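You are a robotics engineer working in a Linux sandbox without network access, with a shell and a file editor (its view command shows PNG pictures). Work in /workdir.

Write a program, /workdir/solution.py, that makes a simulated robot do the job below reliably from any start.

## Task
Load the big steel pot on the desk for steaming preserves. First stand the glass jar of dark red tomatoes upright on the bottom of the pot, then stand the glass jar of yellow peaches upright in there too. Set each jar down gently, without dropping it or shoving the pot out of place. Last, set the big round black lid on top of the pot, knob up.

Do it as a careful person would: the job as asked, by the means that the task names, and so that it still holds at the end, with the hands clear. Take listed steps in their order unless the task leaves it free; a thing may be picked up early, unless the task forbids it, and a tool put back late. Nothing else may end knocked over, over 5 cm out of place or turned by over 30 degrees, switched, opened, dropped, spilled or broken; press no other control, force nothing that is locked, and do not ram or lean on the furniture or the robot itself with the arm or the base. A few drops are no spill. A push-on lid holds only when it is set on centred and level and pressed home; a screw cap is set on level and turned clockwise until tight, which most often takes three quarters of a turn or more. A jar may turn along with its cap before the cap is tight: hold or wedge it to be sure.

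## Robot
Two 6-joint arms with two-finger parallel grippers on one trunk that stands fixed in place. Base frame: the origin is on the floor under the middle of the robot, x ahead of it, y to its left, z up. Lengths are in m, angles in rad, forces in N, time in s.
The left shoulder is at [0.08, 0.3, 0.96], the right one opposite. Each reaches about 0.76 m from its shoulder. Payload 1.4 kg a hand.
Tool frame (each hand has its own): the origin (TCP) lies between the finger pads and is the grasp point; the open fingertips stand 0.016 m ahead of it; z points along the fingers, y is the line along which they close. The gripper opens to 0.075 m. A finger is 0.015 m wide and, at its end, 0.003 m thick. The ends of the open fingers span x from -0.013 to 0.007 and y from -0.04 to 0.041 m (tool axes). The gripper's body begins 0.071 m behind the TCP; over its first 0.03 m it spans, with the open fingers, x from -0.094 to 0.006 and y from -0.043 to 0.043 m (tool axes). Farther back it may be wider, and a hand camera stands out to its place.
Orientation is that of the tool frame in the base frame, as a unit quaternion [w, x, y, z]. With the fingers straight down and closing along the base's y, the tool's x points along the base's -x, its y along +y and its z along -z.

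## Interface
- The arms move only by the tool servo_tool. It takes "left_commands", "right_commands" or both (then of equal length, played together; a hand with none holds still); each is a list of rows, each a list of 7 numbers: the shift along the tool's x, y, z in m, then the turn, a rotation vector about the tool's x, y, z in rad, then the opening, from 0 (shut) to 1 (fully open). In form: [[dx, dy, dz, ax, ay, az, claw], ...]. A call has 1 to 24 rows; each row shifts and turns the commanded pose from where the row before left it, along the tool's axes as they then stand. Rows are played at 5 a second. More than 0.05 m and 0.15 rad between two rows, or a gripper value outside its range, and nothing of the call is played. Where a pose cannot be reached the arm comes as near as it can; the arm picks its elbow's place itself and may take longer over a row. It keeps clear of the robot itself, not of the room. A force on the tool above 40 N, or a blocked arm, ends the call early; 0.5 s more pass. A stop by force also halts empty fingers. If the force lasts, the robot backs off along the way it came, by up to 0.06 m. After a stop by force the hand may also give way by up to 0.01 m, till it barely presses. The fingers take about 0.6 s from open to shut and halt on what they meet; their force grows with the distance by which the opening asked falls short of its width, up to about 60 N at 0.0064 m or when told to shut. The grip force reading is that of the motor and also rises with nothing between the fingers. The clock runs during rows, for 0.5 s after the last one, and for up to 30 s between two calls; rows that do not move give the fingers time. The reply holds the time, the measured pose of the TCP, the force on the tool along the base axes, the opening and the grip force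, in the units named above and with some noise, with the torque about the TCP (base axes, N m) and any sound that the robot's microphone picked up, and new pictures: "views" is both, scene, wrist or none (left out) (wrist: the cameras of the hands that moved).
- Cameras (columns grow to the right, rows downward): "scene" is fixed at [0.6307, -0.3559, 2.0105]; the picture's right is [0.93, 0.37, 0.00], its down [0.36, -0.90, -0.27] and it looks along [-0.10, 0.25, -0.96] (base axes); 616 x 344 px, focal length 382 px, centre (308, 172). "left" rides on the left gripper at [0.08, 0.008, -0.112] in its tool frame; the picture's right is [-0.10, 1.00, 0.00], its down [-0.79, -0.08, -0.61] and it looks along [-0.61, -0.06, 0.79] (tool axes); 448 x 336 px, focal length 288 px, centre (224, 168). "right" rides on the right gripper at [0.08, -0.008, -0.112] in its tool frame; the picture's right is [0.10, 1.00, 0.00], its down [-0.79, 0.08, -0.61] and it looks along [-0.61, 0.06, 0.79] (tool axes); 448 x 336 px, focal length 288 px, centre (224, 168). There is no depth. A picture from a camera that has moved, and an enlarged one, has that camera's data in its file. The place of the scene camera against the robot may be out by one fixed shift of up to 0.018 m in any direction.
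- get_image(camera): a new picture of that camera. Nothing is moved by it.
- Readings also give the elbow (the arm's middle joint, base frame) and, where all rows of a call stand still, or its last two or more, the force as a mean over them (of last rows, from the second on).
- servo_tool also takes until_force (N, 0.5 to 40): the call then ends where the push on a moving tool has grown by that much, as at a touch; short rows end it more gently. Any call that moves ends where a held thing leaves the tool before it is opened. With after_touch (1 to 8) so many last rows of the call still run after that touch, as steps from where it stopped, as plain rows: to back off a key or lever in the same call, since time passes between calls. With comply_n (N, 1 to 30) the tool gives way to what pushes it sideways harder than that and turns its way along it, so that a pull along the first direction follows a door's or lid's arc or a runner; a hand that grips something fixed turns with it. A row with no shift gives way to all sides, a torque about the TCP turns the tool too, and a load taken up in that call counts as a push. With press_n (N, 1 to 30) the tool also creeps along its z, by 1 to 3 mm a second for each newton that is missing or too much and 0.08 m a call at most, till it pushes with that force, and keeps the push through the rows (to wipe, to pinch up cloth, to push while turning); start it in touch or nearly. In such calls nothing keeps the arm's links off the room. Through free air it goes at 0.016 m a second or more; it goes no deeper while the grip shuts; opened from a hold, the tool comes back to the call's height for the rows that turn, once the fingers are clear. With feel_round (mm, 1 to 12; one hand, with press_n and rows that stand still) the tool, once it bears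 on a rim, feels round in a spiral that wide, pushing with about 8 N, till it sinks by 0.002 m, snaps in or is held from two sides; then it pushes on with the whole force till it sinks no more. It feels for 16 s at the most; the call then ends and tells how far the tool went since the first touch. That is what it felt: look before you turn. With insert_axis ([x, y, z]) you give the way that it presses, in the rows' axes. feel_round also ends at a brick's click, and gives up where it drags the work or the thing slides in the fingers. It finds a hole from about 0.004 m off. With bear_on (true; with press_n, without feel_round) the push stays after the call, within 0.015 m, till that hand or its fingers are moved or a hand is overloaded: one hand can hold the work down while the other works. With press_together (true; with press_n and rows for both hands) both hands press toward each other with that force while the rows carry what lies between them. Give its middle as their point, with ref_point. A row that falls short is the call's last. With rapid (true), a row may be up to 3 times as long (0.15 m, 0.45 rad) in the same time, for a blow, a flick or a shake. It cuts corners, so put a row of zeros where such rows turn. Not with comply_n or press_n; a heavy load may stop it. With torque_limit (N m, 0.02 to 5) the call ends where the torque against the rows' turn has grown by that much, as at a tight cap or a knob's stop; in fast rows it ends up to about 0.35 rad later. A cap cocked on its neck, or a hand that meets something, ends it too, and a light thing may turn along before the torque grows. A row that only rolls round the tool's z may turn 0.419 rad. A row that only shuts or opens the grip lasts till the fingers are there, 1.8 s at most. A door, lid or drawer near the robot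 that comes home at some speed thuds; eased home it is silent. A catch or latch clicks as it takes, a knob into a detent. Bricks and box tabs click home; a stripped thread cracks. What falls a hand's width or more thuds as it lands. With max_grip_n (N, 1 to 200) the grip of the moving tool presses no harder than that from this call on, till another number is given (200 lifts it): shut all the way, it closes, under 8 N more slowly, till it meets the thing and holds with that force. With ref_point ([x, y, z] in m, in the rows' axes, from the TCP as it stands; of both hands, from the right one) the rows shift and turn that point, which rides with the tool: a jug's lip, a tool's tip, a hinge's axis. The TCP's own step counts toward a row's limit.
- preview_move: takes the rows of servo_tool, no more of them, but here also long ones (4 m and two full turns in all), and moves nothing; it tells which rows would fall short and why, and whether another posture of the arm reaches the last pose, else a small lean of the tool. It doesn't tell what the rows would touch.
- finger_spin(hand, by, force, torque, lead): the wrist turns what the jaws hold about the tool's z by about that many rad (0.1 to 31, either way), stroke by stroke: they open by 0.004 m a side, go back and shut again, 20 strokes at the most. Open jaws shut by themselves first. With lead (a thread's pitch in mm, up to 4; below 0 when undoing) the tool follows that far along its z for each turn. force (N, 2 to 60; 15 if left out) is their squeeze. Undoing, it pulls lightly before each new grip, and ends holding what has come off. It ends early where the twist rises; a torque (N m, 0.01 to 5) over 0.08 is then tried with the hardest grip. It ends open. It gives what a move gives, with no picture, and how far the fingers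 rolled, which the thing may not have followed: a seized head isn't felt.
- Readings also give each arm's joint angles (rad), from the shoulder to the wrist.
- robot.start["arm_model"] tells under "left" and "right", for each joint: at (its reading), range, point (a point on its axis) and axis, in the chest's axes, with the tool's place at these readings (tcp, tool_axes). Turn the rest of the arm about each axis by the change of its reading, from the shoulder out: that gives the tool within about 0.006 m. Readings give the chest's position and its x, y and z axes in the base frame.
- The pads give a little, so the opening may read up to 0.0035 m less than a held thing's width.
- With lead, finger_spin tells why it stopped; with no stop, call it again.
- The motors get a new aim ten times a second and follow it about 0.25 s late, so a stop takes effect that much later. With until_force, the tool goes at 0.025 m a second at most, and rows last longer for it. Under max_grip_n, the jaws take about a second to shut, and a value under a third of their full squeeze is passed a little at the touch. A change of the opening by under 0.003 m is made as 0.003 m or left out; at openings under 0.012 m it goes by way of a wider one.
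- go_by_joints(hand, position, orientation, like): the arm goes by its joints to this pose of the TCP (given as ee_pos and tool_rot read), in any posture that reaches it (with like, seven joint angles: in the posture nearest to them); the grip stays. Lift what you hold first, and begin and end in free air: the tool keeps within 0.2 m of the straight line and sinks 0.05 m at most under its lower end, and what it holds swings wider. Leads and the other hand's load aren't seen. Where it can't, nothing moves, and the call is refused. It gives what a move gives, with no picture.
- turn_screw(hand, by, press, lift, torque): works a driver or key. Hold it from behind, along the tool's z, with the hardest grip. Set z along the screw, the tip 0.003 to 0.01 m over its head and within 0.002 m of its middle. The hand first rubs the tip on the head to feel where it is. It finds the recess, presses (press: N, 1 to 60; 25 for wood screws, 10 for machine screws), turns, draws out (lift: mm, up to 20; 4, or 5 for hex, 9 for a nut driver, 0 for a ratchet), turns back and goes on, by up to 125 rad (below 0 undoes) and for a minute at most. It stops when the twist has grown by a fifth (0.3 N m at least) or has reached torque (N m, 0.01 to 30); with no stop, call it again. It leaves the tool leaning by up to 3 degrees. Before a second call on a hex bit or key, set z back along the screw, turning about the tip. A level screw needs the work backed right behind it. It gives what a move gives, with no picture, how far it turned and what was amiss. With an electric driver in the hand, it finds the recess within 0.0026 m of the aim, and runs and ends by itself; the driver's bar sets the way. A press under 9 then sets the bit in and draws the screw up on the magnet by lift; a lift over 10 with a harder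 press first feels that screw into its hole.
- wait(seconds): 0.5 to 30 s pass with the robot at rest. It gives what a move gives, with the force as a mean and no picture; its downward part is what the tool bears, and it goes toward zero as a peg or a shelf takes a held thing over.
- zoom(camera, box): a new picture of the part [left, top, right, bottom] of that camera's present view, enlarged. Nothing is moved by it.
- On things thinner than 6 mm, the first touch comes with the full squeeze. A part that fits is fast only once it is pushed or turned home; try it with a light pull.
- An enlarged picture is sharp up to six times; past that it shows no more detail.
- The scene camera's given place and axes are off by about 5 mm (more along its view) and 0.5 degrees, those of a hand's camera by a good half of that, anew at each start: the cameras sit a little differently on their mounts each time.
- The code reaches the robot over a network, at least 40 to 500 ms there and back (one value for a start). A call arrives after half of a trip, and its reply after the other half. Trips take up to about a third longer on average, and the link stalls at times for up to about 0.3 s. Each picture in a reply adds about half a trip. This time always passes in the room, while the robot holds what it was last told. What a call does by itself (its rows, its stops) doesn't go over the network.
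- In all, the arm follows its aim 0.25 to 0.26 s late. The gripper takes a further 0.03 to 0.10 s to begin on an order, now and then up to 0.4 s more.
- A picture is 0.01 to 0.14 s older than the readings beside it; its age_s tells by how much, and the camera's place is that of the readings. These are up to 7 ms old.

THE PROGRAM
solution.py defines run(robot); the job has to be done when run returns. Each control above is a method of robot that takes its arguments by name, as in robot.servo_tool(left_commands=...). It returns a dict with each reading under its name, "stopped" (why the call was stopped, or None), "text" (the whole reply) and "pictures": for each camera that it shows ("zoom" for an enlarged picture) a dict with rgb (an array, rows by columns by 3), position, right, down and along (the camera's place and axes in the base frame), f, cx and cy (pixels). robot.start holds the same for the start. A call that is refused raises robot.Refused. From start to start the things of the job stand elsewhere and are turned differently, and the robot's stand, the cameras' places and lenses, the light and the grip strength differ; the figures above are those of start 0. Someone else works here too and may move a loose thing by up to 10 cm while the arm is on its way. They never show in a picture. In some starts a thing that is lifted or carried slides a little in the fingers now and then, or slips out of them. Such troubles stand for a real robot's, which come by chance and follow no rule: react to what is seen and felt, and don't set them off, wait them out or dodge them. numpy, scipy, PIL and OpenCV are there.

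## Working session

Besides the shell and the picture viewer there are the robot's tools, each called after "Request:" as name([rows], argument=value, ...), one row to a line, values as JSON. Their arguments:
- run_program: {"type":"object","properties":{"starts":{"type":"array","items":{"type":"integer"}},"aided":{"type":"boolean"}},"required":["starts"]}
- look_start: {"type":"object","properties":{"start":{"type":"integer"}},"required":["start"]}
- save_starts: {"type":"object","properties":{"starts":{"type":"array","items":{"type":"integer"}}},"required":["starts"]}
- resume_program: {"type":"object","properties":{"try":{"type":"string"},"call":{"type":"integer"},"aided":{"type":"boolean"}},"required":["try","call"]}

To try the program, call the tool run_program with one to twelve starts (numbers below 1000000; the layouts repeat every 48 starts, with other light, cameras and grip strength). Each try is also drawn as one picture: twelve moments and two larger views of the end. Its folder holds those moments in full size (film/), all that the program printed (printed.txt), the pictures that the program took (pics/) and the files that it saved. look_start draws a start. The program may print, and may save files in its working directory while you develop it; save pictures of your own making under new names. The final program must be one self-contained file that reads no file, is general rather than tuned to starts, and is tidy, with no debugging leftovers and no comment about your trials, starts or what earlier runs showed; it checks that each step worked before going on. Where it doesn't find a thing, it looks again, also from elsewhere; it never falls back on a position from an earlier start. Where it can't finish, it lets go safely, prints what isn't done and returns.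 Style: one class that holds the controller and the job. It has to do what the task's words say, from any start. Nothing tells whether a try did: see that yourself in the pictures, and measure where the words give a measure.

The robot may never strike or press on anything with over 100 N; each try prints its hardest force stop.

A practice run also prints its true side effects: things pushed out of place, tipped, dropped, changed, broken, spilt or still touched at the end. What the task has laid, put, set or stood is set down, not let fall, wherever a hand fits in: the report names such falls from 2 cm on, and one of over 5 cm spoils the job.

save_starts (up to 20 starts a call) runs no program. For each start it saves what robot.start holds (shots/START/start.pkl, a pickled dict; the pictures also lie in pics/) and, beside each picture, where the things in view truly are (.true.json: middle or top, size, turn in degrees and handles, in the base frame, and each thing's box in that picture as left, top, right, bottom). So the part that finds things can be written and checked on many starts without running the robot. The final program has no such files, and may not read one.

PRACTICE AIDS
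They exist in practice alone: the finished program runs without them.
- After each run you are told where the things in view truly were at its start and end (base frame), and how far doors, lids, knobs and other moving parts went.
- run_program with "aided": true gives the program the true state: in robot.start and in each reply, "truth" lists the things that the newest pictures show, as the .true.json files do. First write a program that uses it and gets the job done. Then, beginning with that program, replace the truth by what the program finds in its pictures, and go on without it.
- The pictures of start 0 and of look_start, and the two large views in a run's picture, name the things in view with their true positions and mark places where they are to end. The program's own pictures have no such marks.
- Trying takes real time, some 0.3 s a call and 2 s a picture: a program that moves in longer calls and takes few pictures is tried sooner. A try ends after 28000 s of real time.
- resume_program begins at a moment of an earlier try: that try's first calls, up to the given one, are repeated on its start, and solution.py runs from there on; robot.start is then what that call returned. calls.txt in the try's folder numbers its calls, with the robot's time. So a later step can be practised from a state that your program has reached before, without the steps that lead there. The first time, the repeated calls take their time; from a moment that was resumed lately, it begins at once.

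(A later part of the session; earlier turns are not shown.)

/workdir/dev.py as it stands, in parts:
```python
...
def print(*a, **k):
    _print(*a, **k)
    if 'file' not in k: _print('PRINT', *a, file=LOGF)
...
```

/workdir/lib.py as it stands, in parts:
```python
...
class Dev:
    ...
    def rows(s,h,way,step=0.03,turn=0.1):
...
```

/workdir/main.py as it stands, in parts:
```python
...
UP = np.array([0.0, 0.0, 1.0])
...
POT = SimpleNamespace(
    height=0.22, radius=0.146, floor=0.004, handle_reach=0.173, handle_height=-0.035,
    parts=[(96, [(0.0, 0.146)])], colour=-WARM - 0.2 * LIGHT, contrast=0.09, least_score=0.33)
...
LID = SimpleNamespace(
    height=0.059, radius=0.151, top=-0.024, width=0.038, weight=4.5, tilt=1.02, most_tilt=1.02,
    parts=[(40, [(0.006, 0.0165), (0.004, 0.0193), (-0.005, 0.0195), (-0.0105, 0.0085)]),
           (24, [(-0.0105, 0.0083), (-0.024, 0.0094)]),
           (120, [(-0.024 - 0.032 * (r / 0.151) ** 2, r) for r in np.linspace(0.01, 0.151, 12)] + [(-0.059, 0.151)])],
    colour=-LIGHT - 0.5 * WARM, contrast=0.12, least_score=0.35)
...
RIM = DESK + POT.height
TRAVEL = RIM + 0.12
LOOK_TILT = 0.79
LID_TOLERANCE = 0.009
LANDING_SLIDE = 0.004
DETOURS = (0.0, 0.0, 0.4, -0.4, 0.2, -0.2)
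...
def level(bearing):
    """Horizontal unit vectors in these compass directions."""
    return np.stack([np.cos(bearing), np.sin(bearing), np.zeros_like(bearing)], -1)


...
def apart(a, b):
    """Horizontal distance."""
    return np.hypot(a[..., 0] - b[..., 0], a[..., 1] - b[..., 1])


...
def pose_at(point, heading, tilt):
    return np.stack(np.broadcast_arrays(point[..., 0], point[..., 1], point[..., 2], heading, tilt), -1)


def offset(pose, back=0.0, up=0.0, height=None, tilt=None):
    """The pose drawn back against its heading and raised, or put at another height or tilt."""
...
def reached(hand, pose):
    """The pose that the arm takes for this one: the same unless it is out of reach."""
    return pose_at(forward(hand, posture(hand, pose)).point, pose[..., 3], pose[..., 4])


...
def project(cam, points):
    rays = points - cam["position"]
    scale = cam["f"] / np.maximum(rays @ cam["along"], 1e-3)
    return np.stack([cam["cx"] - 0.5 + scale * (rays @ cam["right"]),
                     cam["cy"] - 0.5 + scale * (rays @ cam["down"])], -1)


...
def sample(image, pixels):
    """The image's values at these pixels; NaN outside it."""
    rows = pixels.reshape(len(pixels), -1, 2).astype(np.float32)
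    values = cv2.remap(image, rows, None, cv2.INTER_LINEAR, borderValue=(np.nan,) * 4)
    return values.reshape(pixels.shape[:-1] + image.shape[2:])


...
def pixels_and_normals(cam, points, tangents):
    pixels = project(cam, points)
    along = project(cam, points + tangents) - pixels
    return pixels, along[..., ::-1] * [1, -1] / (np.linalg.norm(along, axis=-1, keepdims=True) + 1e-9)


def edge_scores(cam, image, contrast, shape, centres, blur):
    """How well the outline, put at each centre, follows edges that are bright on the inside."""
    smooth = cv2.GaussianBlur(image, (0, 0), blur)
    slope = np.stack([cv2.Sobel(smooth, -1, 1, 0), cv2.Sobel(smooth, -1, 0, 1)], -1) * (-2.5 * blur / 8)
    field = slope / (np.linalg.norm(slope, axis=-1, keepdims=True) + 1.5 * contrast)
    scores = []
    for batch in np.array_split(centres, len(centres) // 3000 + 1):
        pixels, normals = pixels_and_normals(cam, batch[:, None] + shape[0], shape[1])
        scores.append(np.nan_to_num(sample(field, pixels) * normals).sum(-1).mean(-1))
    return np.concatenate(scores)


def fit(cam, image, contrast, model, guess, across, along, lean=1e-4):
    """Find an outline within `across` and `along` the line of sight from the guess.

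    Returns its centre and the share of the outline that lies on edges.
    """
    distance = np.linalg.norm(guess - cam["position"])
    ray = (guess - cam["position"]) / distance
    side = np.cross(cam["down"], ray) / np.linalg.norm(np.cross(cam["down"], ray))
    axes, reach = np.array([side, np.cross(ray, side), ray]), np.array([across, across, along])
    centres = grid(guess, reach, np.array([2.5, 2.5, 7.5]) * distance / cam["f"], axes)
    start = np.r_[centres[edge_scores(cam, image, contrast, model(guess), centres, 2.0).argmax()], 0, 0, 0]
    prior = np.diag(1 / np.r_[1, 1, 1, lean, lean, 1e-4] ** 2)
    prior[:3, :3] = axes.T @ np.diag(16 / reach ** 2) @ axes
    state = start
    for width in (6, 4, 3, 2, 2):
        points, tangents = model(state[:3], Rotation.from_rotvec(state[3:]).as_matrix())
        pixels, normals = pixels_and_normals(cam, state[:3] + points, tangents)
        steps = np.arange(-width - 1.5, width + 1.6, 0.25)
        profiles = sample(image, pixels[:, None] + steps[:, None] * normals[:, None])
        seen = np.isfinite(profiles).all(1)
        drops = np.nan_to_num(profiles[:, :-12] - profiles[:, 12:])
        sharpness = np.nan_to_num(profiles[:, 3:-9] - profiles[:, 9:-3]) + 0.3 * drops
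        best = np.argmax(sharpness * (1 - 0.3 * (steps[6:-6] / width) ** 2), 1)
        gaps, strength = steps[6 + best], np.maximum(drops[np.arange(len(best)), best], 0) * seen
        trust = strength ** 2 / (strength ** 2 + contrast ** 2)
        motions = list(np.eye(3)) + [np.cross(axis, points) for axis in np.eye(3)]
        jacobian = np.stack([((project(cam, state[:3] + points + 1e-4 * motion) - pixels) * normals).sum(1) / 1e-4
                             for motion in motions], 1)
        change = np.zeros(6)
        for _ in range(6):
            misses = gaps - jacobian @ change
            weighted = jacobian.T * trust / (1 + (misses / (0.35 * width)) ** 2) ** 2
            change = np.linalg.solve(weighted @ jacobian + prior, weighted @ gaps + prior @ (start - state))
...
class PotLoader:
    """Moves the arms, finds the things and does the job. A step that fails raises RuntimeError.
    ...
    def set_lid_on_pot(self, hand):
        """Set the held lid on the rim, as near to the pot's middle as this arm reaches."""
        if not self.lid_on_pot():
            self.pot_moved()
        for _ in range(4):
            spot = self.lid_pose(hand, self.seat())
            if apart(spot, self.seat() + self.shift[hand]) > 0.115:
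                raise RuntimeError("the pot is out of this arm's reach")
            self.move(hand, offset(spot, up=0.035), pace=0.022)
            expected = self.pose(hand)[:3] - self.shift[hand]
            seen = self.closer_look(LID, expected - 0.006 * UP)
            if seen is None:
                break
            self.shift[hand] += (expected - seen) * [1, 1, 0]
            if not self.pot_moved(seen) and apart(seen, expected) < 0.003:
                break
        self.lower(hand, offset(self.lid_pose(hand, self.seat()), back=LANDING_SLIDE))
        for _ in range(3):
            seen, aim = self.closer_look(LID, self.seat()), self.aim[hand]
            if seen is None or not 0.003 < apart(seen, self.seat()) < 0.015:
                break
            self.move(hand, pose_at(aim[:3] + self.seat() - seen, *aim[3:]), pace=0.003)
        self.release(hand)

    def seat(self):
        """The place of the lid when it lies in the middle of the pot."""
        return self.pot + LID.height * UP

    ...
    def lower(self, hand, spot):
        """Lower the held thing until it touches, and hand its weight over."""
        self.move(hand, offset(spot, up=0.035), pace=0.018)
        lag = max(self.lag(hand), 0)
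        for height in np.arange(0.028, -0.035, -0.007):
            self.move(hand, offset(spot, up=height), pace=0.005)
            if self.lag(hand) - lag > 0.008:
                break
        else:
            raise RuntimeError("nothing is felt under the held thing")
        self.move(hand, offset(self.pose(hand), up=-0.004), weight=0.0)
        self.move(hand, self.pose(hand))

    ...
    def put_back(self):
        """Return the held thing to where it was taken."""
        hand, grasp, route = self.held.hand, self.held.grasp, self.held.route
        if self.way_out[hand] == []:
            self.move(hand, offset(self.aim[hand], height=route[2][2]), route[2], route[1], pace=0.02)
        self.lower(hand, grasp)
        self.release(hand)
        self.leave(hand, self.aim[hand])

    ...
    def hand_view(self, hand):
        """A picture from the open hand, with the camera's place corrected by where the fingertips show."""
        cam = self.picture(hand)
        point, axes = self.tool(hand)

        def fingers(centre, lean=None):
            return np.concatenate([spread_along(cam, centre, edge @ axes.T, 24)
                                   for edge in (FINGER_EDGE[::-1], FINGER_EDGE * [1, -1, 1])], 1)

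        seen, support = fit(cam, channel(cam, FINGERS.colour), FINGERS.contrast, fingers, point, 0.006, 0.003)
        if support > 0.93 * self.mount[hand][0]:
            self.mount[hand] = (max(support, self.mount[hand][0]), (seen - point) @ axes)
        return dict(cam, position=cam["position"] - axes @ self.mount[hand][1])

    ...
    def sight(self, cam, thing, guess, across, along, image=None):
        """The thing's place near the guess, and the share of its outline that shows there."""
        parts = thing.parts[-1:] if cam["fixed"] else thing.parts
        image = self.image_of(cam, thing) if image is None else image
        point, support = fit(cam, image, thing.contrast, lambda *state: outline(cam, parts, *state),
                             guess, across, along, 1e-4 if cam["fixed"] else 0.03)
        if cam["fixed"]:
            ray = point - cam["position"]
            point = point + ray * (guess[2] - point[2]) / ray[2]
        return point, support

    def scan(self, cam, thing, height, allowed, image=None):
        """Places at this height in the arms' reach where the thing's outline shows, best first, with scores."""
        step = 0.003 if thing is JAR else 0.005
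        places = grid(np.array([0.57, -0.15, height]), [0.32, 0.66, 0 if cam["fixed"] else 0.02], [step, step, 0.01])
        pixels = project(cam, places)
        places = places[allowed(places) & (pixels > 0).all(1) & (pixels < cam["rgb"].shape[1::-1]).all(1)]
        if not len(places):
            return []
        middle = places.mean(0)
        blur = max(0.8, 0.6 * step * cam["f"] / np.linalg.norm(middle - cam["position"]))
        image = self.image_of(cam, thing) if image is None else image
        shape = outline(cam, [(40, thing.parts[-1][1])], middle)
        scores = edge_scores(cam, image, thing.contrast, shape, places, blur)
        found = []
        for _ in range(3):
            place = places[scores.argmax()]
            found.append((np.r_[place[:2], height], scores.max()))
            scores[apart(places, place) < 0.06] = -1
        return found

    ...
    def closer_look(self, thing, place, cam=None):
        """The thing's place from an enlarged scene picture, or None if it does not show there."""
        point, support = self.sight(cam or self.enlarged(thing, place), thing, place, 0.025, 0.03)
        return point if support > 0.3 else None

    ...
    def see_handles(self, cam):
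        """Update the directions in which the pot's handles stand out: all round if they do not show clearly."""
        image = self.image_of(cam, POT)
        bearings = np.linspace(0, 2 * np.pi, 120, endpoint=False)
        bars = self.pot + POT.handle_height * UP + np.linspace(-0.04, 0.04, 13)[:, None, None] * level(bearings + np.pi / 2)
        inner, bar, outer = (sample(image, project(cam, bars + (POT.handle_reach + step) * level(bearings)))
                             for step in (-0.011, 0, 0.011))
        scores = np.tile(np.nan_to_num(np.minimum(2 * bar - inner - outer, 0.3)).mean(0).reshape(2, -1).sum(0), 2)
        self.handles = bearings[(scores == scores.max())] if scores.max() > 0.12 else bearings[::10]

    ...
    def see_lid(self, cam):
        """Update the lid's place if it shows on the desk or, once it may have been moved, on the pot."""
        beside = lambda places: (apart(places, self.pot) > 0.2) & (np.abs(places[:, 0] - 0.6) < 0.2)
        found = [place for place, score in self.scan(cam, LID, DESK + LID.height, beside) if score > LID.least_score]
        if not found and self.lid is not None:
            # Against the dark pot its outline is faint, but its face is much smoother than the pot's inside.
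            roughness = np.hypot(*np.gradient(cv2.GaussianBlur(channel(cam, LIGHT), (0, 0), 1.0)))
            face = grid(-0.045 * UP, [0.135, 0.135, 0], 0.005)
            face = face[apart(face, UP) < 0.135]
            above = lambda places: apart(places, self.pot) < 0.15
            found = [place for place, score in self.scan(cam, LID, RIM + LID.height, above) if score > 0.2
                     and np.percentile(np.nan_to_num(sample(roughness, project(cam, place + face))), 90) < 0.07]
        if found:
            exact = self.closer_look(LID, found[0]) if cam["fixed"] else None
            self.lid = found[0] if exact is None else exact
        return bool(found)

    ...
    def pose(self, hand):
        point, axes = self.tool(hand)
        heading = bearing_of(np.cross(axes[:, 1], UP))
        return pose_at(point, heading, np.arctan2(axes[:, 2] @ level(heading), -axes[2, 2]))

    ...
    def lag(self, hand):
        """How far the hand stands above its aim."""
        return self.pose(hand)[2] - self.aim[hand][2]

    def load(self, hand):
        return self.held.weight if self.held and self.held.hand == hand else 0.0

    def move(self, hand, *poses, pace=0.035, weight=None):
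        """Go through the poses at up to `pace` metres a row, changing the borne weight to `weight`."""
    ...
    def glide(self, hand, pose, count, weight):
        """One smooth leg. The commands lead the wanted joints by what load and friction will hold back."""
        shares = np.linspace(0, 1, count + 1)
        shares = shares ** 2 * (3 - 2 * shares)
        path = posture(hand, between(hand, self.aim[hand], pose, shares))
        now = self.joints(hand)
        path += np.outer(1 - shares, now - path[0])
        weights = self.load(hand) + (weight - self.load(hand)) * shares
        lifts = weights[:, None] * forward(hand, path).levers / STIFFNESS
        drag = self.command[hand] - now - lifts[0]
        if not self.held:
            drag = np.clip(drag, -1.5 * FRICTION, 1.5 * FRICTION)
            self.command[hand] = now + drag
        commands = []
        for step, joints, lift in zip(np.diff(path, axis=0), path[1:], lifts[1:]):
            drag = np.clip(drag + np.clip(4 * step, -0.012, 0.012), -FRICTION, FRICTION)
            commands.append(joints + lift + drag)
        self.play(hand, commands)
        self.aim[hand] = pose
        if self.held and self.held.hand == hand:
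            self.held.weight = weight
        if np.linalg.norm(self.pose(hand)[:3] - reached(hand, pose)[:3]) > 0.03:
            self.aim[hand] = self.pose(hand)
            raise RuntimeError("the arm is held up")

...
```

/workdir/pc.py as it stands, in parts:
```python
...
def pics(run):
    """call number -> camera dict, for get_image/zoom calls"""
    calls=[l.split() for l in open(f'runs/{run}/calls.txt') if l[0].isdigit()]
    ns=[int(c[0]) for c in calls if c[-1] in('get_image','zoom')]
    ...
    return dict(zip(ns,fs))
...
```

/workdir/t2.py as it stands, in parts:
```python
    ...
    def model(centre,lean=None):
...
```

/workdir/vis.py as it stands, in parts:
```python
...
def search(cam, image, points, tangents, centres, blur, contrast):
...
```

View /tmp/m.png

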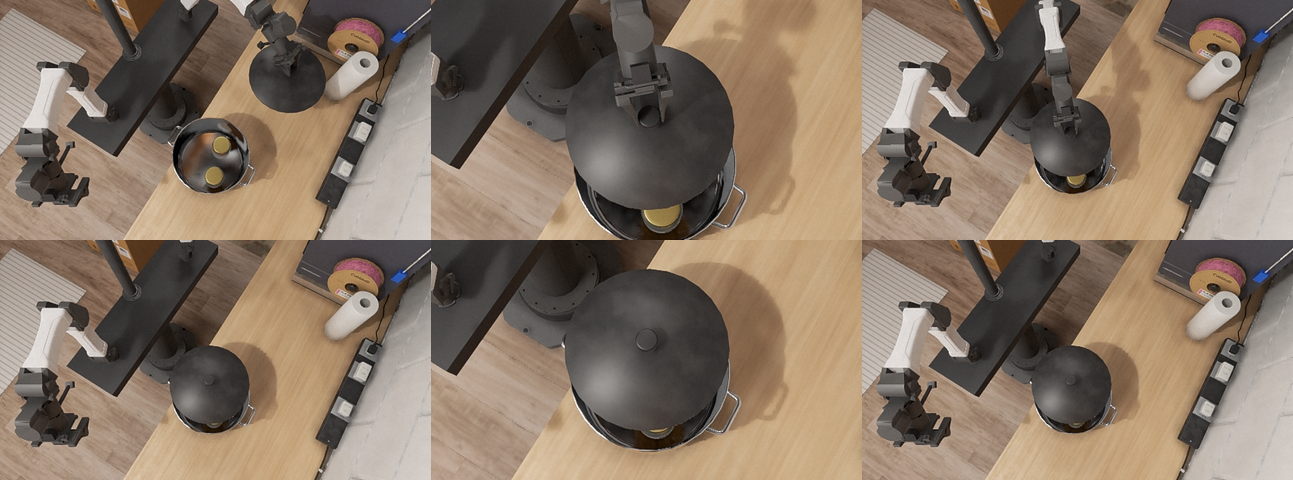

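```bash
cd /workdir && cp solution.py sol_018.py && cat > solution.py <<'E'
def run(robot):
    print(robot.start["text"][:1500])
    for _ in range(2):
        r = robot.servo_tool(right_commands=[[0, 0, 0, 0, 0, 0, 0]] * 3)
        print("----"); print(r["text"][:700])
E
python3 - <<'E'
import pickle,numpy as np
np.set_printoptions(suppress=True,precision=3,linewidth=200)
for m in pickle.load(open('/workdir/runs/018_start1065/moves.pkl','rb')):
    if 133<=m[5]<=152: print(m[5],'j',m[1],'cmd',m[2],m[4].round(1) if hasattr(m[4],'round') else m[4])
E
python3 -c "
import pickle
s=pickle.load(open('shots/0/start.pkl','rb'))
print([j['range'] for j in s['arm_model']['right']['joints']] if 'joints' in s['arm_model']['right'] else s['arm_model']['right'])"
```

```text
133 j [ 0.82   1.132  0.843  0.136 -0.029  0.02 ] cmd [ 0.819  1.065  0.805  0.042 -0.036  0.023] 6.3
134 j [ 0.822  0.818  0.531  0.752 -0.027  0.017] cmd [ 0.825  0.769  0.454  0.692 -0.036  0.018] 6.3
136 j [ 0.552  0.842  0.487  0.781 -0.016  0.005] cmd [ 0.545  0.797  0.454  0.686 -0.012  0.005] 6.3
137 j [ 0.277  0.83   0.524  0.767 -0.    -0.006] cmd [ 0.27   0.781  0.478  0.68   0.004 -0.004] 6.3
140 j [ 0.256  0.831  0.496  0.768  0.001 -0.005] cmd [0.249 0.803 0.454 0.68  0.004 0.004] 6.3
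143 j [ 0.254  0.83   0.523  0.761  0.003 -0.002] cmd [ 0.25   0.803  0.465  0.68  -0.002  0.004] 6.3
144 j [ 0.257  0.835  0.527  0.736 -0.006 -0.001] cmd [ 0.25   0.819  0.454  0.663 -0.004  0.004] 6.3
145 j [ 0.255  0.849  0.519  0.723 -0.001  0.002] cmd [0.25  0.835 0.454 0.647 0.004 0.004] 6.3
150 j [ 0.26   0.687  0.573  1.331 -0.002 -0.001] cmd [ 0.258  0.673  0.486  1.338 -0.002 -0.006] 0.0
152 j [ 0.546  0.705  0.575  1.254 -0.019  0.021] cmd [ 0.542  0.696  0.487  1.24  -0.013  0.019] 0.0
{'at': [-0.79622, 0.46024, 0.0, 1.62351, 1.04126, 1.58144, -0.79395], 'range': [[-2.58309, 3.01942], [-1.53589, 2.05949], [0.0, 0.0], [0.03491, 3.05433], [-1.53589, 1.53589], [0.03491, 3.10669], [-2.05949, 2.05949]], 'point': [[0.06, -0.3, -0.0409], [0.074, -0.3143, 0.0], [0.074, -0.3143, 0.0], [0.156, -0.3981, 0.2365], [0.3259, -0.5717, 0.1686], [0.3544, -0.6008, 0.0952], [0.3269, -0.5733, 0.0593]], 'axis': [[0.0, 0.0, 1.0], [0.7147, 0.6994, 0.0], [0.0, 0.0, 0.0], [0.7147, 0.6994, 0.0], [0.7147, 0.6994, 0.0], [-0.6993, 0.7146, -0.0166], [0.004, -0.0193, -0.9998]], 'slides': [False, False, False, False, False, False, False], 'tcp': [0.2834, -0.5757, -0.0719], 'tool_axes': [[-1.0, 0.0024, -0.004], [0.0024, 0.9998, -0.0193], [0.004, -0.0193, -0.9998]]}
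```

Request:
resume_program(try="018_start1065", call=145, aided=true)

```text
start 1065: the program ran to its end; ended at 307 s after 2 calls; force stops 0; side effects: stock pot lid is still touched; picture: runs/019_start1065/film.png
truly, at the start (base frame, m): preserving jar middle [0.536, -0.528, 0.82], turned -108.0 degrees; stock pot top [0.679, -0.136, 0.759], turned -2.0 degrees; preserving jar middle [0.664, -0.49, 0.82], turned -132.0 degrees; stock pot lid middle [0.631, 0.255, 0.787], turned -5.0 degrees; steel stock pot middle [0.679, -0.136, 0.865], turned -2.0 degrees
truly, at the end (base frame, m): stock pot lid middle [0.671, -0.139, 1.039], turned -43.0 degrees; steel stock pot middle [0.679, -0.136, 0.865], turned -2.0 degrees
time: 304.1
left_ee_pos: [0.3379, 0.4508, 1.0942]
left_tool_rot: [0.286, -0.24, 0.925, 0.073]
left_wrist_force: [0.1, 0.1, 0.4]
left_ft_torque: [0.01, 0.0, 0.0]
left_gripper_width: 0.0747
left_grip_force: 0.0
left_joint angles: [-0.496, -0.138, 0.0, 1.559, 1.122, 1.576, 0.009]
left_elbow: [0.0459, 0.292, 1.2221]
right_ee_pos: [0.6722, -0.1401, 1.0849]
right_tool_rot: [0.497, -0.109, 0.858, 0.064]
right_wrist_force: [-12.7, -3.3, -11.5]
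right_ft_torque: [0.0, -0.2, 0.0]
right_gripper_width: 0.0391
right_grip_force: 53.1
right_joint angles: [0.255, 0.85, 0.0, 0.517, 0.724, 1.571, 0.002]
right_elbow: [0.2709, -0.245, 1.1341]
right joints allow a turn about the tool's z of: [1.92, -2.094]
chest position: [0.0002, -0.0, 0.96]
chest axes: [[1.0, 0.0, -0.0001], [0.0, 1.0, 0.0], [0.0001, 0.0, 1.0]]
----
time: 305.6
left_ee_pos: [0.3379, 0.4508, 1.0942]
left_tool_rot: [0.286, -0.24, 0.925, 0.073]
left_wrist_force: [0.7, 0.1, 0.6]
left_mean force: [0.58, 0.18, 0.26]
left_ft_torque: [0.03, -0.03, 0.04]
left_gripper_width: 0.0747
left_grip_force: 0.1
left_joint angles: [-0.496, -0.138, 0.0, 1.559, 1.122, 1.576, 0.009]
left_elbow: [0.0459, 0.292, 1.2221]
right_ee_pos: [0.6722, -0.1401, 1.0852]
right_tool_rot: [0.497, -0.109, 0.858, 0.064]
right_wrist_force: [-7.3, -2.0, -6.9]
right_mean force: [-7.03, -1.27, -7.54]
right_ft_torque: [-0.03, -0.11, 0.0]
right_gripper_width: 0.0391
right_grip_force: 52.4
right_joint angles: [0.255, 0.85, 0.0, 0.517, 0.724, 1.571, 0.002]
right_elbow: [0.2709, -0.245
----
time: 307.1
left_ee_pos: [0.3378, 0.4508, 1.0942]
left_tool_rot: [0.286, -0.24, 0.925, 0.073]
left_wrist_force: [0.6, 0.0, 0.6]
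left_mean force: [0.67, 0.05, 0.45]
left_ft_torque: [-0.03, -0.03, 0.02]
left_gripper_width: 0.0747
left_grip_force: 0.1
left_joint angles: [-0.496, -0.138, 0.0, 1.559, 1.122, 1.576, 0.009]
left_elbow: [0.0459, 0.292, 1.2221]
right_ee_pos: [0.6723, -0.1402, 1.0852]
right_tool_rot: [0.497, -0.109, 0.858, 0.064]
right_wrist_force: [-6.1, -1.4, -7.4]
right_mean force: [-6.24, -1.27, -7.95]
right_ft_torque: [-0.03, -0.11, 0.0]
right_gripper_width: 0.0391
right_grip_force: 52.8
right_joint angles: [0.255, 0.85, 0.0, 0.517, 0.724, 1.571, 0.002]
right_elbow: [0.2709, -0.24
```

```bash
cd /workdir && ls runs/018_start1065; cat > solution.py <<'E'
def run(robot):
    print("\n".join(l for l in robot.start["text"].split("\n") if not l.startswith(("left", "chest"))))
E
```

```text
calls.txt
film
film.png
log.txt
moves.pkl
pics
printed.txt
solution.py
```

Request:
resume_program(try="018_start1065", call=146, aided=true)

```text
start 1065: the program ran to its end; ended at 307 s after 0 calls; force stops 0; side effects: stock pot lid is still touched; picture: runs/020_start1065/film.png
truly, at the start (base frame, m): preserving jar middle [0.536, -0.528, 0.82], turned -108.0 degrees; stock pot top [0.679, -0.136, 0.759], turned -2.0 degrees; preserving jar middle [0.664, -0.49, 0.82], turned -132.0 degrees; stock pot lid middle [0.631, 0.255, 0.787], turned -5.0 degrees; steel stock pot middle [0.679, -0.136, 0.865], turned -2.0 degrees
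truly, at the end (base frame, m): stock pot lid middle [0.666, -0.142, 1.007], turned -43.0 degrees; steel stock pot middle [0.679, -0.136, 0.865], turned -2.0 degrees; filament printer door middle [0.595, 0.767, 1.099], turned to 0.0 degrees (shut 0.0, open 100.0)
truly, parts that move: filament printer door turns from 0 (shut) to 100 (open) degrees: 0 at the start, 0 to 0 on the way, 0 at the end
time: 307.2
right_ee_pos: [0.6666, -0.1423, 1.05]
right_tool_rot: [0.463, -0.116, 0.877, 0.055]
right_wrist_force: [10.6, 2.3, 1.3]
right_ft_torque: [-0.09, 0.0, 0.03]
right_gripper_width: 0.0391
right_grip_force: 53.1
right_joint angles: [0.257, 0.834, 0.0, 0.635, 0.702, 1.574, -0.01]
right_elbow: [0.2689, -0.245, 1.1371]
right joints allow a turn about the tool's z of: [2.094, -2.094]
```

```bash
cd /workdir && cp sol_018.py solution.py && cat > lidset.py <<'E'
"""dataset of looks at the lid on/over the pot: (run, call, file, kind, true lid, true pot, pot estimate)"""
import glob,re,pickle,numpy as np,pc
def vec(s): return np.array([float(x) for x in s.split()])
D=[]
for d in sorted(glob.glob('runs/01[3-8]*')+glob.glob('runs/02[1-9]*')):
    run=d.split('/')[1]
    try: P=pc.pics(run); lines=open(d+'/log.txt').read().split('\n')
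    except Exception: continue
    lid=pot=est=None; held=False
    for i,l in enumerate(lines):
        if 'TRUE' in l:
            for n,c in re.findall(r'(lid|pot) \(([^)]*)\)',l):
                if n=='lid': lid=np.array(eval(c))
                else: pot=np.array(eval(c))
            continue
        m=re.search(r'sight POT fixed \[([^\]]*)\]',l)
        if m: est=vec(m[1])/1e3
        if re.search(r'grip \w+ 0.0',l): held=True
        if re.search(r'grip \w+ 1.0',l): held=False
        m=re.search(r'^\[(\d+) .*sight LID fixed \[([^\]]*)\] d \[([^\]]*)\] sup (\S+)',l)
        if m and lid is not None and lid[2]>0.95 and est is not None and int(m[1]) in P:
            n=int(m[1]); D.append(dict(run=run,call=n,file=P[n],scene=P.get(n-1),held=held,lid=lid,pot=pot,est=est,seen=vec(m[2])/1e3,guess=(vec(m[2])-vec(m[3]))/1e3,sup=float(m[4])))
pickle.dump(D,open('lidset.pkl','wb'))
if __name__=='__main__':
    print(len(D))
    for held in (False,True):
        print('held',held); rows=[]
        for x in D:
            if x['held']==held:
                t=(x['lid']-x['pot'])[:2]; e=(x['seen']-x['est'])[:2]; rows.append((np.hypot(*t)*1e3,np.hypot(*e)*1e3,np.hypot(*(t-e))*1e3,x['sup'],x['run'],x['call']))
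        rows.sort(); c=[r for r in rows if r[0]<9]
        print(' centred n',len(c),'err max %.1f'%max(r[2] for r in c),'lowest supports',sorted((r[3],r[4][4:]) for r in c)[:5])
        print(' '+'; '.join('%.0f/%.0f e%.0f s%.2f'%r[:4] for r in rows if r[0]>=9))
E
python3 lidset.py
```

```text
227
held False
 centred n 40 err max 4.2 lowest supports [(0.46, 'start24'), (0.81, 'start11'), (0.89, 'start17'), (0.91, 'start509'), (0.93, 'start32')]
 9/7 e2 s0.84; 10/10 e1 s0.80; 11/9 e2 s0.75; 16/18 e2 s0.75; 17/14 e3 s0.62; 26/29 e3 s0.68; 31/32 e1 s0.73; 37/40 e3 s0.74; 37/40 e3 s0.74; 37/40 e3 s0.74; 37/40 e3 s0.74; 37/40 e3 s0.74; 37/40 e3 s0.74; 37/41 e3 s0.72; 41/5 e36 s0.42; 41/43 e2 s0.72; 44/45 e3 s0.73; 47/48 e2 s0.76; 48/49 e2 s0.69; 54/54 e1 s0.77; 67/68 e1 s0.74; 81/83 e2 s0.61; 81/83 e2 s0.61; 81/83 e2 s0.62; 81/83 e2 s0.61; 81/83 e2 s0.62
held True
 centred n 76 err max 7.2 lowest supports [(0.58, 'start1052'), (0.59, 'start14'), (0.66, 'start15'), (0.68, 'start1052'), (0.69, 'start15')]
 9/7 e3 s0.87; 10/11 e2 s0.65; 10/9 e2 s0.80; 10/10 e1 s0.82; 10/13 e4 s0.75; 11/10 e2 s0.91; 11/10 e2 s0.70; 11/9 e3 s0.53; 11/9 e3 s0.55; 13/12 e3 s0.78; 13/10 e3 s0.67; 14/12 e3 s0.80; 15/15 e1 s0.76; 16/16 e2 s0.46; 16/16 e1 s0.50; 16/15 e3 s0.31; 17/15 e3 s0.84; 17/19 e3 s0.65; 18/21 e2 s0.68; 18/19 e2 s0.62; 18/14 e4 s0.56; 18/21 e3 s0.69; 19/15 e4 s0.38; 19/12 e7 s0.45; 19/22 e2 s0.68; 20/19 e1 s0.48; 21/21 e1 s0.80; 21/16 e5 s0.27; 22/23 e1 s0.78; 22/21 e1 s0.62; 22/23 e3 s0.38; 22/23 e2 s0.71; 23/19 e4 s0.37; 25/23 e4 s0.80; 26/29 e3 s0.61; 31/29 e3 s0.70; 32/33 e1 s0.68; 33/33 e1 s0.67; 37/40 e3 s0.64; 37/40 e3 s0.65; 38/39 e1 s0.67; 38/40 e2 s0.67; 42/43 e2 s0.65; 45/3 e42 s0.51; 45/46 e2 s0.64; 45/3 e43 s0.52; 45/3 e43 s0.53; 47/38 e10 s0.26; 48/48 e2 s0.67; 48/49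 e2 s0.64; 48/3 e46 s0.53; 48/3 e45 s0.50; 48/50 e2 s0.64; 51/5 e45 s0.38; 52/54 e2 s0.67; 53/48 e6 s0.37; 53/47 e6 s0.36; 54/55 e1 s0.69; 56/59 e3 s0.56; 56/59 e3 s0.60; 57/59 e3 s0.58; 59/60 e2 s0.59; 59/60 e2 s0.54; 59/59 e1 s0.48; 65/67 e4 s0.47; 67/68 e2 s0.67; 68/69 e1 s0.68; 69/68 e1 s0.65; 70/67 e4 s0.29; 71/72 e3 s0.55; 71/73 e4 s0.55; 71/71 e1 s0.66; 72/74 e3 s0.59; 74/75 e3 s0.61; 75/76 e3 s0.61; 78/81 e4 s0.37; 79/81 e3 s0.44; 81/83 e2 s0.51; 81/82 e3 s0.43; 82/85 e4 s0.44; 87/89 e6 s0.36; 93/96 e3 s0.62; 94/95 e1 s0.62; 96/97 e2 s0.63; 96/98 e2 s0.63
```

```bash
cd /workdir && python3 - <<'E'
s=open('main.py').read()
def rep(a,b,n=1):
    global s
    assert s.count(a)==n,(a,s.count(a))
    s=s.replace(a,b)
rep('''def edge_scores(cam, image, contrast, shape, centres, blur):
    """How well the outline, put at each centre, follows edges that are bright on the inside."""''',
'''def edge_scores(cam, image, thing, shape, centres, blur):
    """How well the outline, put at each centre, follows edges that are bright on the inside.

    Edges within the outline count against the lid, whose plain face tells it from the dark pot.
    """''')
rep("+ 1.5 * contrast)","+ 1.5 * thing.contrast)")
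rep("""        scores.append(np.nan_to_num(sample(field, pixels) * normals).sum(-1).mean(-1))
""","""        scores.append(np.nan_to_num(sample(field, pixels) * normals).sum(-1).mean(-1))
        if thing is LID and cam["fixed"]:
            within = sample(field, project(cam, batch[:, None] + SHRINK * shape[0]))
            scores[-1] -= PLAIN * np.nan_to_num(within ** 2).sum(-1).mean(-1)
""")
rep("def fit(cam, image, contrast, model,","def fit(cam, image, thing, model,")
rep("edge_scores(cam, image, contrast, model(guess)","edge_scores(cam, image, thing, model(guess)")
rep("strength ** 2 + contrast ** 2","strength ** 2 + thing.contrast ** 2")
rep("FINGERS.contrast, fingers","FINGERS, fingers")
rep("fit(cam, image, thing.contrast, lambda","fit(cam, image, thing, lambda")
rep("edge_scores(cam, image, thing.contrast, shape","edge_scores(cam, image, thing, shape")
rep("LOOK_TILT = 0.79\n","LOOK_TILT = 0.79\nSHRINK, PLAIN = 0.9, 2.0\n")
open('main.py','w').write(s)
E
cat > tlid.py <<'E'
import pickle,numpy as np,pc,main as M,sys
D=pickle.load(open('lidset.pkl','rb'))
class R: start=pickle.load(open('shots/0/start.pkl','rb'))
p=M.PotLoader(R); seen=set(); E=[]
for x in D:
    k=(x['run'],tuple(x['lid']))
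    if k not in seen and not x['held'] and x['scene'] and 'scene' in x['scene']: seen.add(k); E.append(x)
cams=[pc.load(x['scene']) for x in E]
for M.SHRINK,M.PLAIN in ((0.9,0),(0.9,1),(0.9,2),(0.9,4),(0.85,2),(0.93,2)):
    rows=[]
    for x,cam in zip(E,cams):
        p.pot=x['est']; t=x['est']+x['lid']-x['pot']
        f=p.scan(cam,M.LID,M.RIM+M.LID.height,lambda q:M.apart(q,p.pot)<0.15)
        off=M.apart(x['lid'],x['pot'])
        g=p.scan(cam,M.LID,M.RIM+M.LID.height,lambda q:(M.apart(q,p.pot)<0.15)&(M.apart(q,t)>0.02))
        rows.append((M.apart(f[0][0],t)*1e3,f[0][1],f[0][1]-g[0][1],off*1e3,x['run'][4:]))
    print(M.SHRINK,M.PLAIN,'err max %.0f'%max(r[0] for r in rows),'| low scores',[('%.2f'%r[1],r[4]) for r in sorted(rows,key=lambda r:r[1])[:3]],'| low margins',[('%.2f'%r[2],r[4]) for r in sorted(rows,key=lambda r:r[2])[:3]])
print(len(E))
E
python3 tlid.py
```

```text
0.9 0 err max 72 | low scores [('0.31', 'start1088'), ('0.36', 'start2'), ('0.42', 'start1054')] | low margins [('-0.00', 'start1088'), ('-0.00', 'start2'), ('0.09', 'start22')]
0.9 1 err max 8 | low scores [('0.19', 'start2'), ('0.21', 'start1088'), ('0.29', 'start24')] | low margins [('0.01', 'start2'), ('0.05', 'start1088'), ('0.13', 'start4')]
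0.9 2 err max 8 | low scores [('0.14', 'start2'), ('0.15', 'start1088'), ('0.16', 'start24')] | low margins [('0.06', 'start1088'), ('0.08', 'start2'), ('0.16', 'start4')]
0.9 4 err max 8 | low scores [('-0.10', 'start24'), ('0.04', 'start2'), ('0.05', 'start1088')] | low margins [('0.06', 'start1088'), ('0.11', 'start2'), ('0.15', 'start24')]
0.85 2 err max 12 | low scores [('0.14', 'start2'), ('0.19', 'start1088'), ('0.22', 'start24')] | low margins [('0.07', 'start2'), ('0.11', 'start1088'), ('0.13', 'start24')]
0.93 2 err max 99 | low scores [('0.06', 'start24'), ('0.09', 'start1088'), ('0.12', 'start2')] | low margins [('-0.00', 'start1088'), ('0.07', 'start2'), ('0.12', 'start24')]
57
```

```bash
cd /workdir && python3 - <<'E'
s=open('main.py').read()
a=s.index("def edge_scores"); b=s.index("def fit(")
s=s[:a]+'''def edge_scores(cam, image, thing, shape, centres, blur):
    """How well the outline, put at each centre, follows edges that are bright on the inside.

    Over the dark pot the lid's edge may run either way; there its plain face tells it from the rim.
    """
    smooth = cv2.GaussianBlur(image, (0, 0), blur)
    slope = np.stack([cv2.Sobel(smooth, -1, 1, 0), cv2.Sobel(smooth, -1, 0, 1)], -1) * (-2.5 * blur / 8)
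    field = slope / (np.linalg.norm(slope, axis=-1, keepdims=True) + 1.5 * thing.contrast)
    scores = []
    for batch in np.array_split(centres, len(centres) // 3000 + 1):
        pixels, normals = pixels_and_normals(cam, batch[:, None] + shape[0], shape[1])
        edges = np.nan_to_num(sample(field, pixels) * normals).sum(-1)
        if thing is LID and cam["fixed"] and centres[:, 2].mean() > RIM:
            within = sample(field, project(cam, batch[:, None] + SHRINK * shape[0]))
            edges = np.abs(edges) - PLAIN * np.nan_to_num(within ** 2).sum(-1)
        scores.append(edges.mean(-1))
    return np.concatenate(scores)


'''+s[b:]
open('main.py','w').write(s)
t=open('tlid.py').read()
t=t.replace("for M.SHRINK,M.PLAIN in ((0.9,0),(0.9,1),(0.9,2),(0.9,4),(0.85,2),(0.93,2)):","""import glob,re
neg=[]
for run in sorted({x['run'] for x in E}):
    P=pc.pics(run); l=[l for l in open(f'runs/{run}/log.txt') if 'scan LID' in l][0]; n=int(l.split()[0][1:])
    neg.append((pc.load(P[n]),[x for x in E if x['run']==run][0]['est'],run))
for M.SHRINK,M.PLAIN in ((0.9,1),(0.9,2),(0.9,3),(0.87,2),(0.85,2)):
    ng=[]
    for cam,p.pot,run in neg: ng.append(('%.2f'%p.scan(cam,M.LID,M.RIM+M.LID.height,lambda q:M.apart(q,p.pot)<0.12)[0][1],run[4:]))
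    print('   open pot',sorted(ng,key=lambda a:-float(a[0]))[:4])""").replace("<0.15","<0.12")
open('tlid.py','w').write(t)
E
python3 tlid.py
```

```text
   open pot [('0.27', 'start15'), ('0.26', 'start511'), ('0.25', 'start24'), ('0.25', 'start510')]
0.9 1 err max 6 | low scores [('0.42', 'start24'), ('0.55', 'start1088'), ('0.58', 'start22')] | low margins [('0.13', 'start24'), ('0.23', 'start4'), ('0.27', 'start1088')]
   open pot [('0.14', 'start511'), ('0.12', 'start21'), ('0.12', 'start16'), ('0.12', 'start1052')]
0.9 2 err max 6 | low scores [('0.29', 'start24'), ('0.51', 'start1088'), ('0.55', 'start22')] | low margins [('0.13', 'start24'), ('0.26', 'start4'), ('0.35', 'start515')]
   open pot [('0.05', 'start21'), ('0.05', 'start17'), ('0.04', 'start16'), ('0.03', 'start22')]
0.9 3 err max 6 | low scores [('0.16', 'start24'), ('0.48', 'start1088'), ('0.50', 'start2')] | low margins [('0.12', 'start24'), ('0.28', 'start4'), ('0.39', 'start1088')]
   open pot [('0.16', 'start1054'), ('0.15', 'start15'), ('0.14', 'start511'), ('0.13', 'start0')]
0.87 2 err max 6 | low scores [('0.29', 'start24'), ('0.50', 'start1088'), ('0.54', 'start22')] | low margins [('0.12', 'start24'), ('0.29', 'start4'), ('0.34', 'start22')]
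   open pot [('0.18', 'start15'), ('0.16', 'start1054'), ('0.14', 'start5'), ('0.13', 'start0')]
0.85 2 err max 6 | low scores [('0.30', 'start24'), ('0.50', 'start1088'), ('0.53', 'start22')] | low margins [('0.13', 'start24'), ('0.27', 'start508'), ('0.31', 'start4')]
57
```

```bash
cd /workdir && python3 - <<'E'
s=open('main.py').read()
def rep(a,b,n=1):
    global s
    assert s.count(a)==n,(a,s.count(a))
    s=s.replace(a,b)
rep("SHRINK, PLAIN = 0.9, 2.0\n","")
rep("SHRINK * shape[0]","0.9 * shape[0]")
rep("PLAIN * np.nan_to_num","2 * np.nan_to_num")
a=s.index("            # Against the dark pot"); b=s.index("        if found:\n            exact")
s=s[:a]+'''            above = lambda places: apart(places, self.pot) < 0.14
            found = [place for place, score in self.scan(cam, LID, RIM + LID.height, above) if score > 0.2]
'''+s[b:]
rep("""        for _ in range(3):
            seen, aim = self.closer_look(LID, self.seat()), self.aim[hand]
            if seen is None or not 0.003 < apart(seen, self.seat()) < 0.015:
                break
            self.move(hand, pose_at(aim[:3] + self.seat() - seen, *aim[3:]), pace=0.003)
""","""        for _ in range(3):
            seen = self.closer_look(LID, np.r_[(self.pose(hand)[:3] - self.shift[hand])[:2], self.seat()[2]])
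            if seen is None or not 0.003 < apart(seen, self.seat()) < 0.015:
                break
            self.move(hand, self.aim[hand] + np.r_[self.seat() - seen, 0, 0], pace=0.003)
""")
rep("""            if self.lag(hand) - lag > 0.008:""","""            if height < 0.01 and self.lag(hand) - lag > 0.008:""")
rep("""        if np.linalg.norm(self.pose(hand)[:3] - reached(hand, pose)[:3]) > 0.03:""",
    """        if np.linalg.norm(self.pose(hand)[:3] - reached(hand, pose)[:3]) > 0.03 + 0.01 * np.ptp(weights):""")
rep("""        if self.way_out[hand] == []:
""","""        self.move(hand, self.aim[hand], weight=max(self.held.weight, self.held.thing.weight))
        if not self.way_out[hand]:
""")
rep("width=0.038, weight=4.5","width=0.038, weight=5.0")
rep("""        bars = self.pot + POT.handle_height * UP + np.linspace(-0.04, 0.04, 13)[:, None, None] * level(bearings + np.pi / 2)
""","""        lengths = np.linspace(-0.04, 0.04, 13)[:, None, None]
        bars = self.pot + POT.handle_height * UP + lengths * level(bearings + np.pi / 2)
""")
open('main.py','w').write(s)
E
cat > tlid2.py <<'E'
import pickle,numpy as np,pc,main as M,sys
D=pickle.load(open('lidset.pkl','rb'))
class R: start=pickle.load(open('shots/0/start.pkl','rb'))
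p=M.PotLoader(R); rows=[]; rng=np.random.default_rng(0)
for x in D:
    if 'zoom' not in x['file']: continue
    t=x['est']+x['lid']-x['pot']; g=x['guess'].copy()
    if M.apart(g,t)>0.022: g[:2]=t[:2]+0.012*M.level(rng.uniform(0,6.3))[:2]
    pt,sup=p.sight(pc.load(x['file']),M.LID,g,0.025,0.03)
    rows.append((round(M.apart(pt,t)*1e3,1),round(sup,2),round(M.apart(x['lid'],x['pot'])*1e3),x['held'],x['run'][4:],round(M.apart(x['seen'],t)*1e3,1),x['sup']))
print(len(rows)); print(*sorted(rows,reverse=True)[:10],sep='\n'); print(*sorted(rows,key=lambda r:r[1])[:6],sep='\n')
E
python3 tlid2.py 2>&1 | sed 's/np.float64//g'; cat tl.py | head -20
```

```text
227
((7.3), (0.69), 4, True, 'start15', (7.2), 0.69)
((7.3), (0.42), 19, True, 'start4', (7.3), 0.45)
((6.6), (0.66), 4, True, 'start15', (6.5), 0.66)
((5.0), (0.83), 8, True, 'start15', (5.1), 0.83)
((5.0), (0.83), 7, True, 'start15', (5.0), 0.83)
((4.8), (0.35), 16, True, 'start24', (2.8), 0.31)
((4.2), (0.89), 4, True, 'start1021', (4.2), 0.89)
((4.2), (0.74), 10, True, 'start21', (4.1), 0.75)
((4.2), (0.62), 21, True, 'start509', (5.3), 0.27)
((4.2), (0.46), 2, False, 'start24', (4.2), 0.46)
((4.8), (0.35), 16, True, 'start24', (2.8), 0.31)
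((3.5), (0.38), 22, True, 'start24', (3.0), 0.38)
((4.0), (0.41), 87, True, 'start514', (6.4), 0.36)
((7.3), (0.42), 19, True, 'start4', (7.3), 0.45)
((4.2), (0.46), 2, False, 'start24', (4.2), 0.46)
((3.7), (0.47), 65, True, 'start1088', (3.6), 0.47)
from pc import *
import main as M, pickle
np.set_printoptions(suppress=True,precision=2,linewidth=200)
class R: start=pickle.load(open('shots/0/start.pkl','rb'))
for run in sorted(os.listdir('runs')):
    if run<'012' or '24' in run: continue
    P=pics(run); p=M.PotLoader(R); seen=set(); done=set()
    for n,l,st in truths(run):
        if 'sight POT' in l: p.pot=np.array([float(x) for x in re.search(r'\[ *([-\d. ]+)\] d',l).group(1).split()])/1e3; sh=p.pot-st['pot']; sh[2]=0
        if 'scan LID' in l and n in P and 'scene' in P[n] and n not in done:
            done.add(n); key=tuple(st['lid'].round(2))
            if key in seen: continue
            seen.add(key); c=load(P[n]); light=M.channel(c,M.LIGHT); ref=np.percentile(light,70); out=[]
            for rest,al in((M.DESK,lambda q:(M.apart(q,p.pot)>0.2)&(q[:,0]>0.4)),(M.RIM,lambda q:M.apart(q,p.pot)<0.2)):
                for pl,sc in p.scan(c,M.LID,rest+0.059,al)[:1 if rest<0.8 else 2]:
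                    g=M.grid(pl-0.045*M.UP,[0.14,0.14,0],0.005); g=g[M.apart(g,pl)<0.135]; face=ref-M.sample(light,M.project(c,g))
                    ok=M.apart(pl,st['lid']+sh)<0.02 and abs(pl[2]-st['lid'][2])<0.1
                    sm=cv2.GaussianBlur(light,(0,0),1.0); ro=M.sample(np.hypot(*np.gradient(sm)),M.project(c,g)); out.append('%s%.2f %s'%('*' if ok else ' ',sc,(1e3*np.r_[np.nanpercentile(ro,[75,90]),np.nanmean(ro)]).round()))
            print(run[2:],'off %3.0f'%(1e3*M.apart(st['lid'],st['pot'])),' | '.join(out))
```

```bash
cd /workdir && python3 - <<'E'
s=open('main.py').read()
def rep(a,b,n=1):
    global s
    assert s.count(a)==n,(a,s.count(a))
    s=s.replace(a,b)
rep("""        for height in np.arange(0.028, -0.035, -0.007):
            self.move(hand, offset(spot, up=height), pace=0.005)
            if height < 0.01 and self.lag(hand) - lag > 0.008:""","""        self.move(hand, offset(spot, up=0.014), pace=0.005)
        for height in np.arange(0.007, -0.04, -0.007):
            self.move(hand, offset(spot, up=height), pace=0.005)
            if self.lag(hand) - lag > 0.008:""")
open('main.py','w').write(s)
E
cat main.py dev.py > solution.py; python3 -c "import main"
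```

```text
(no output)
```

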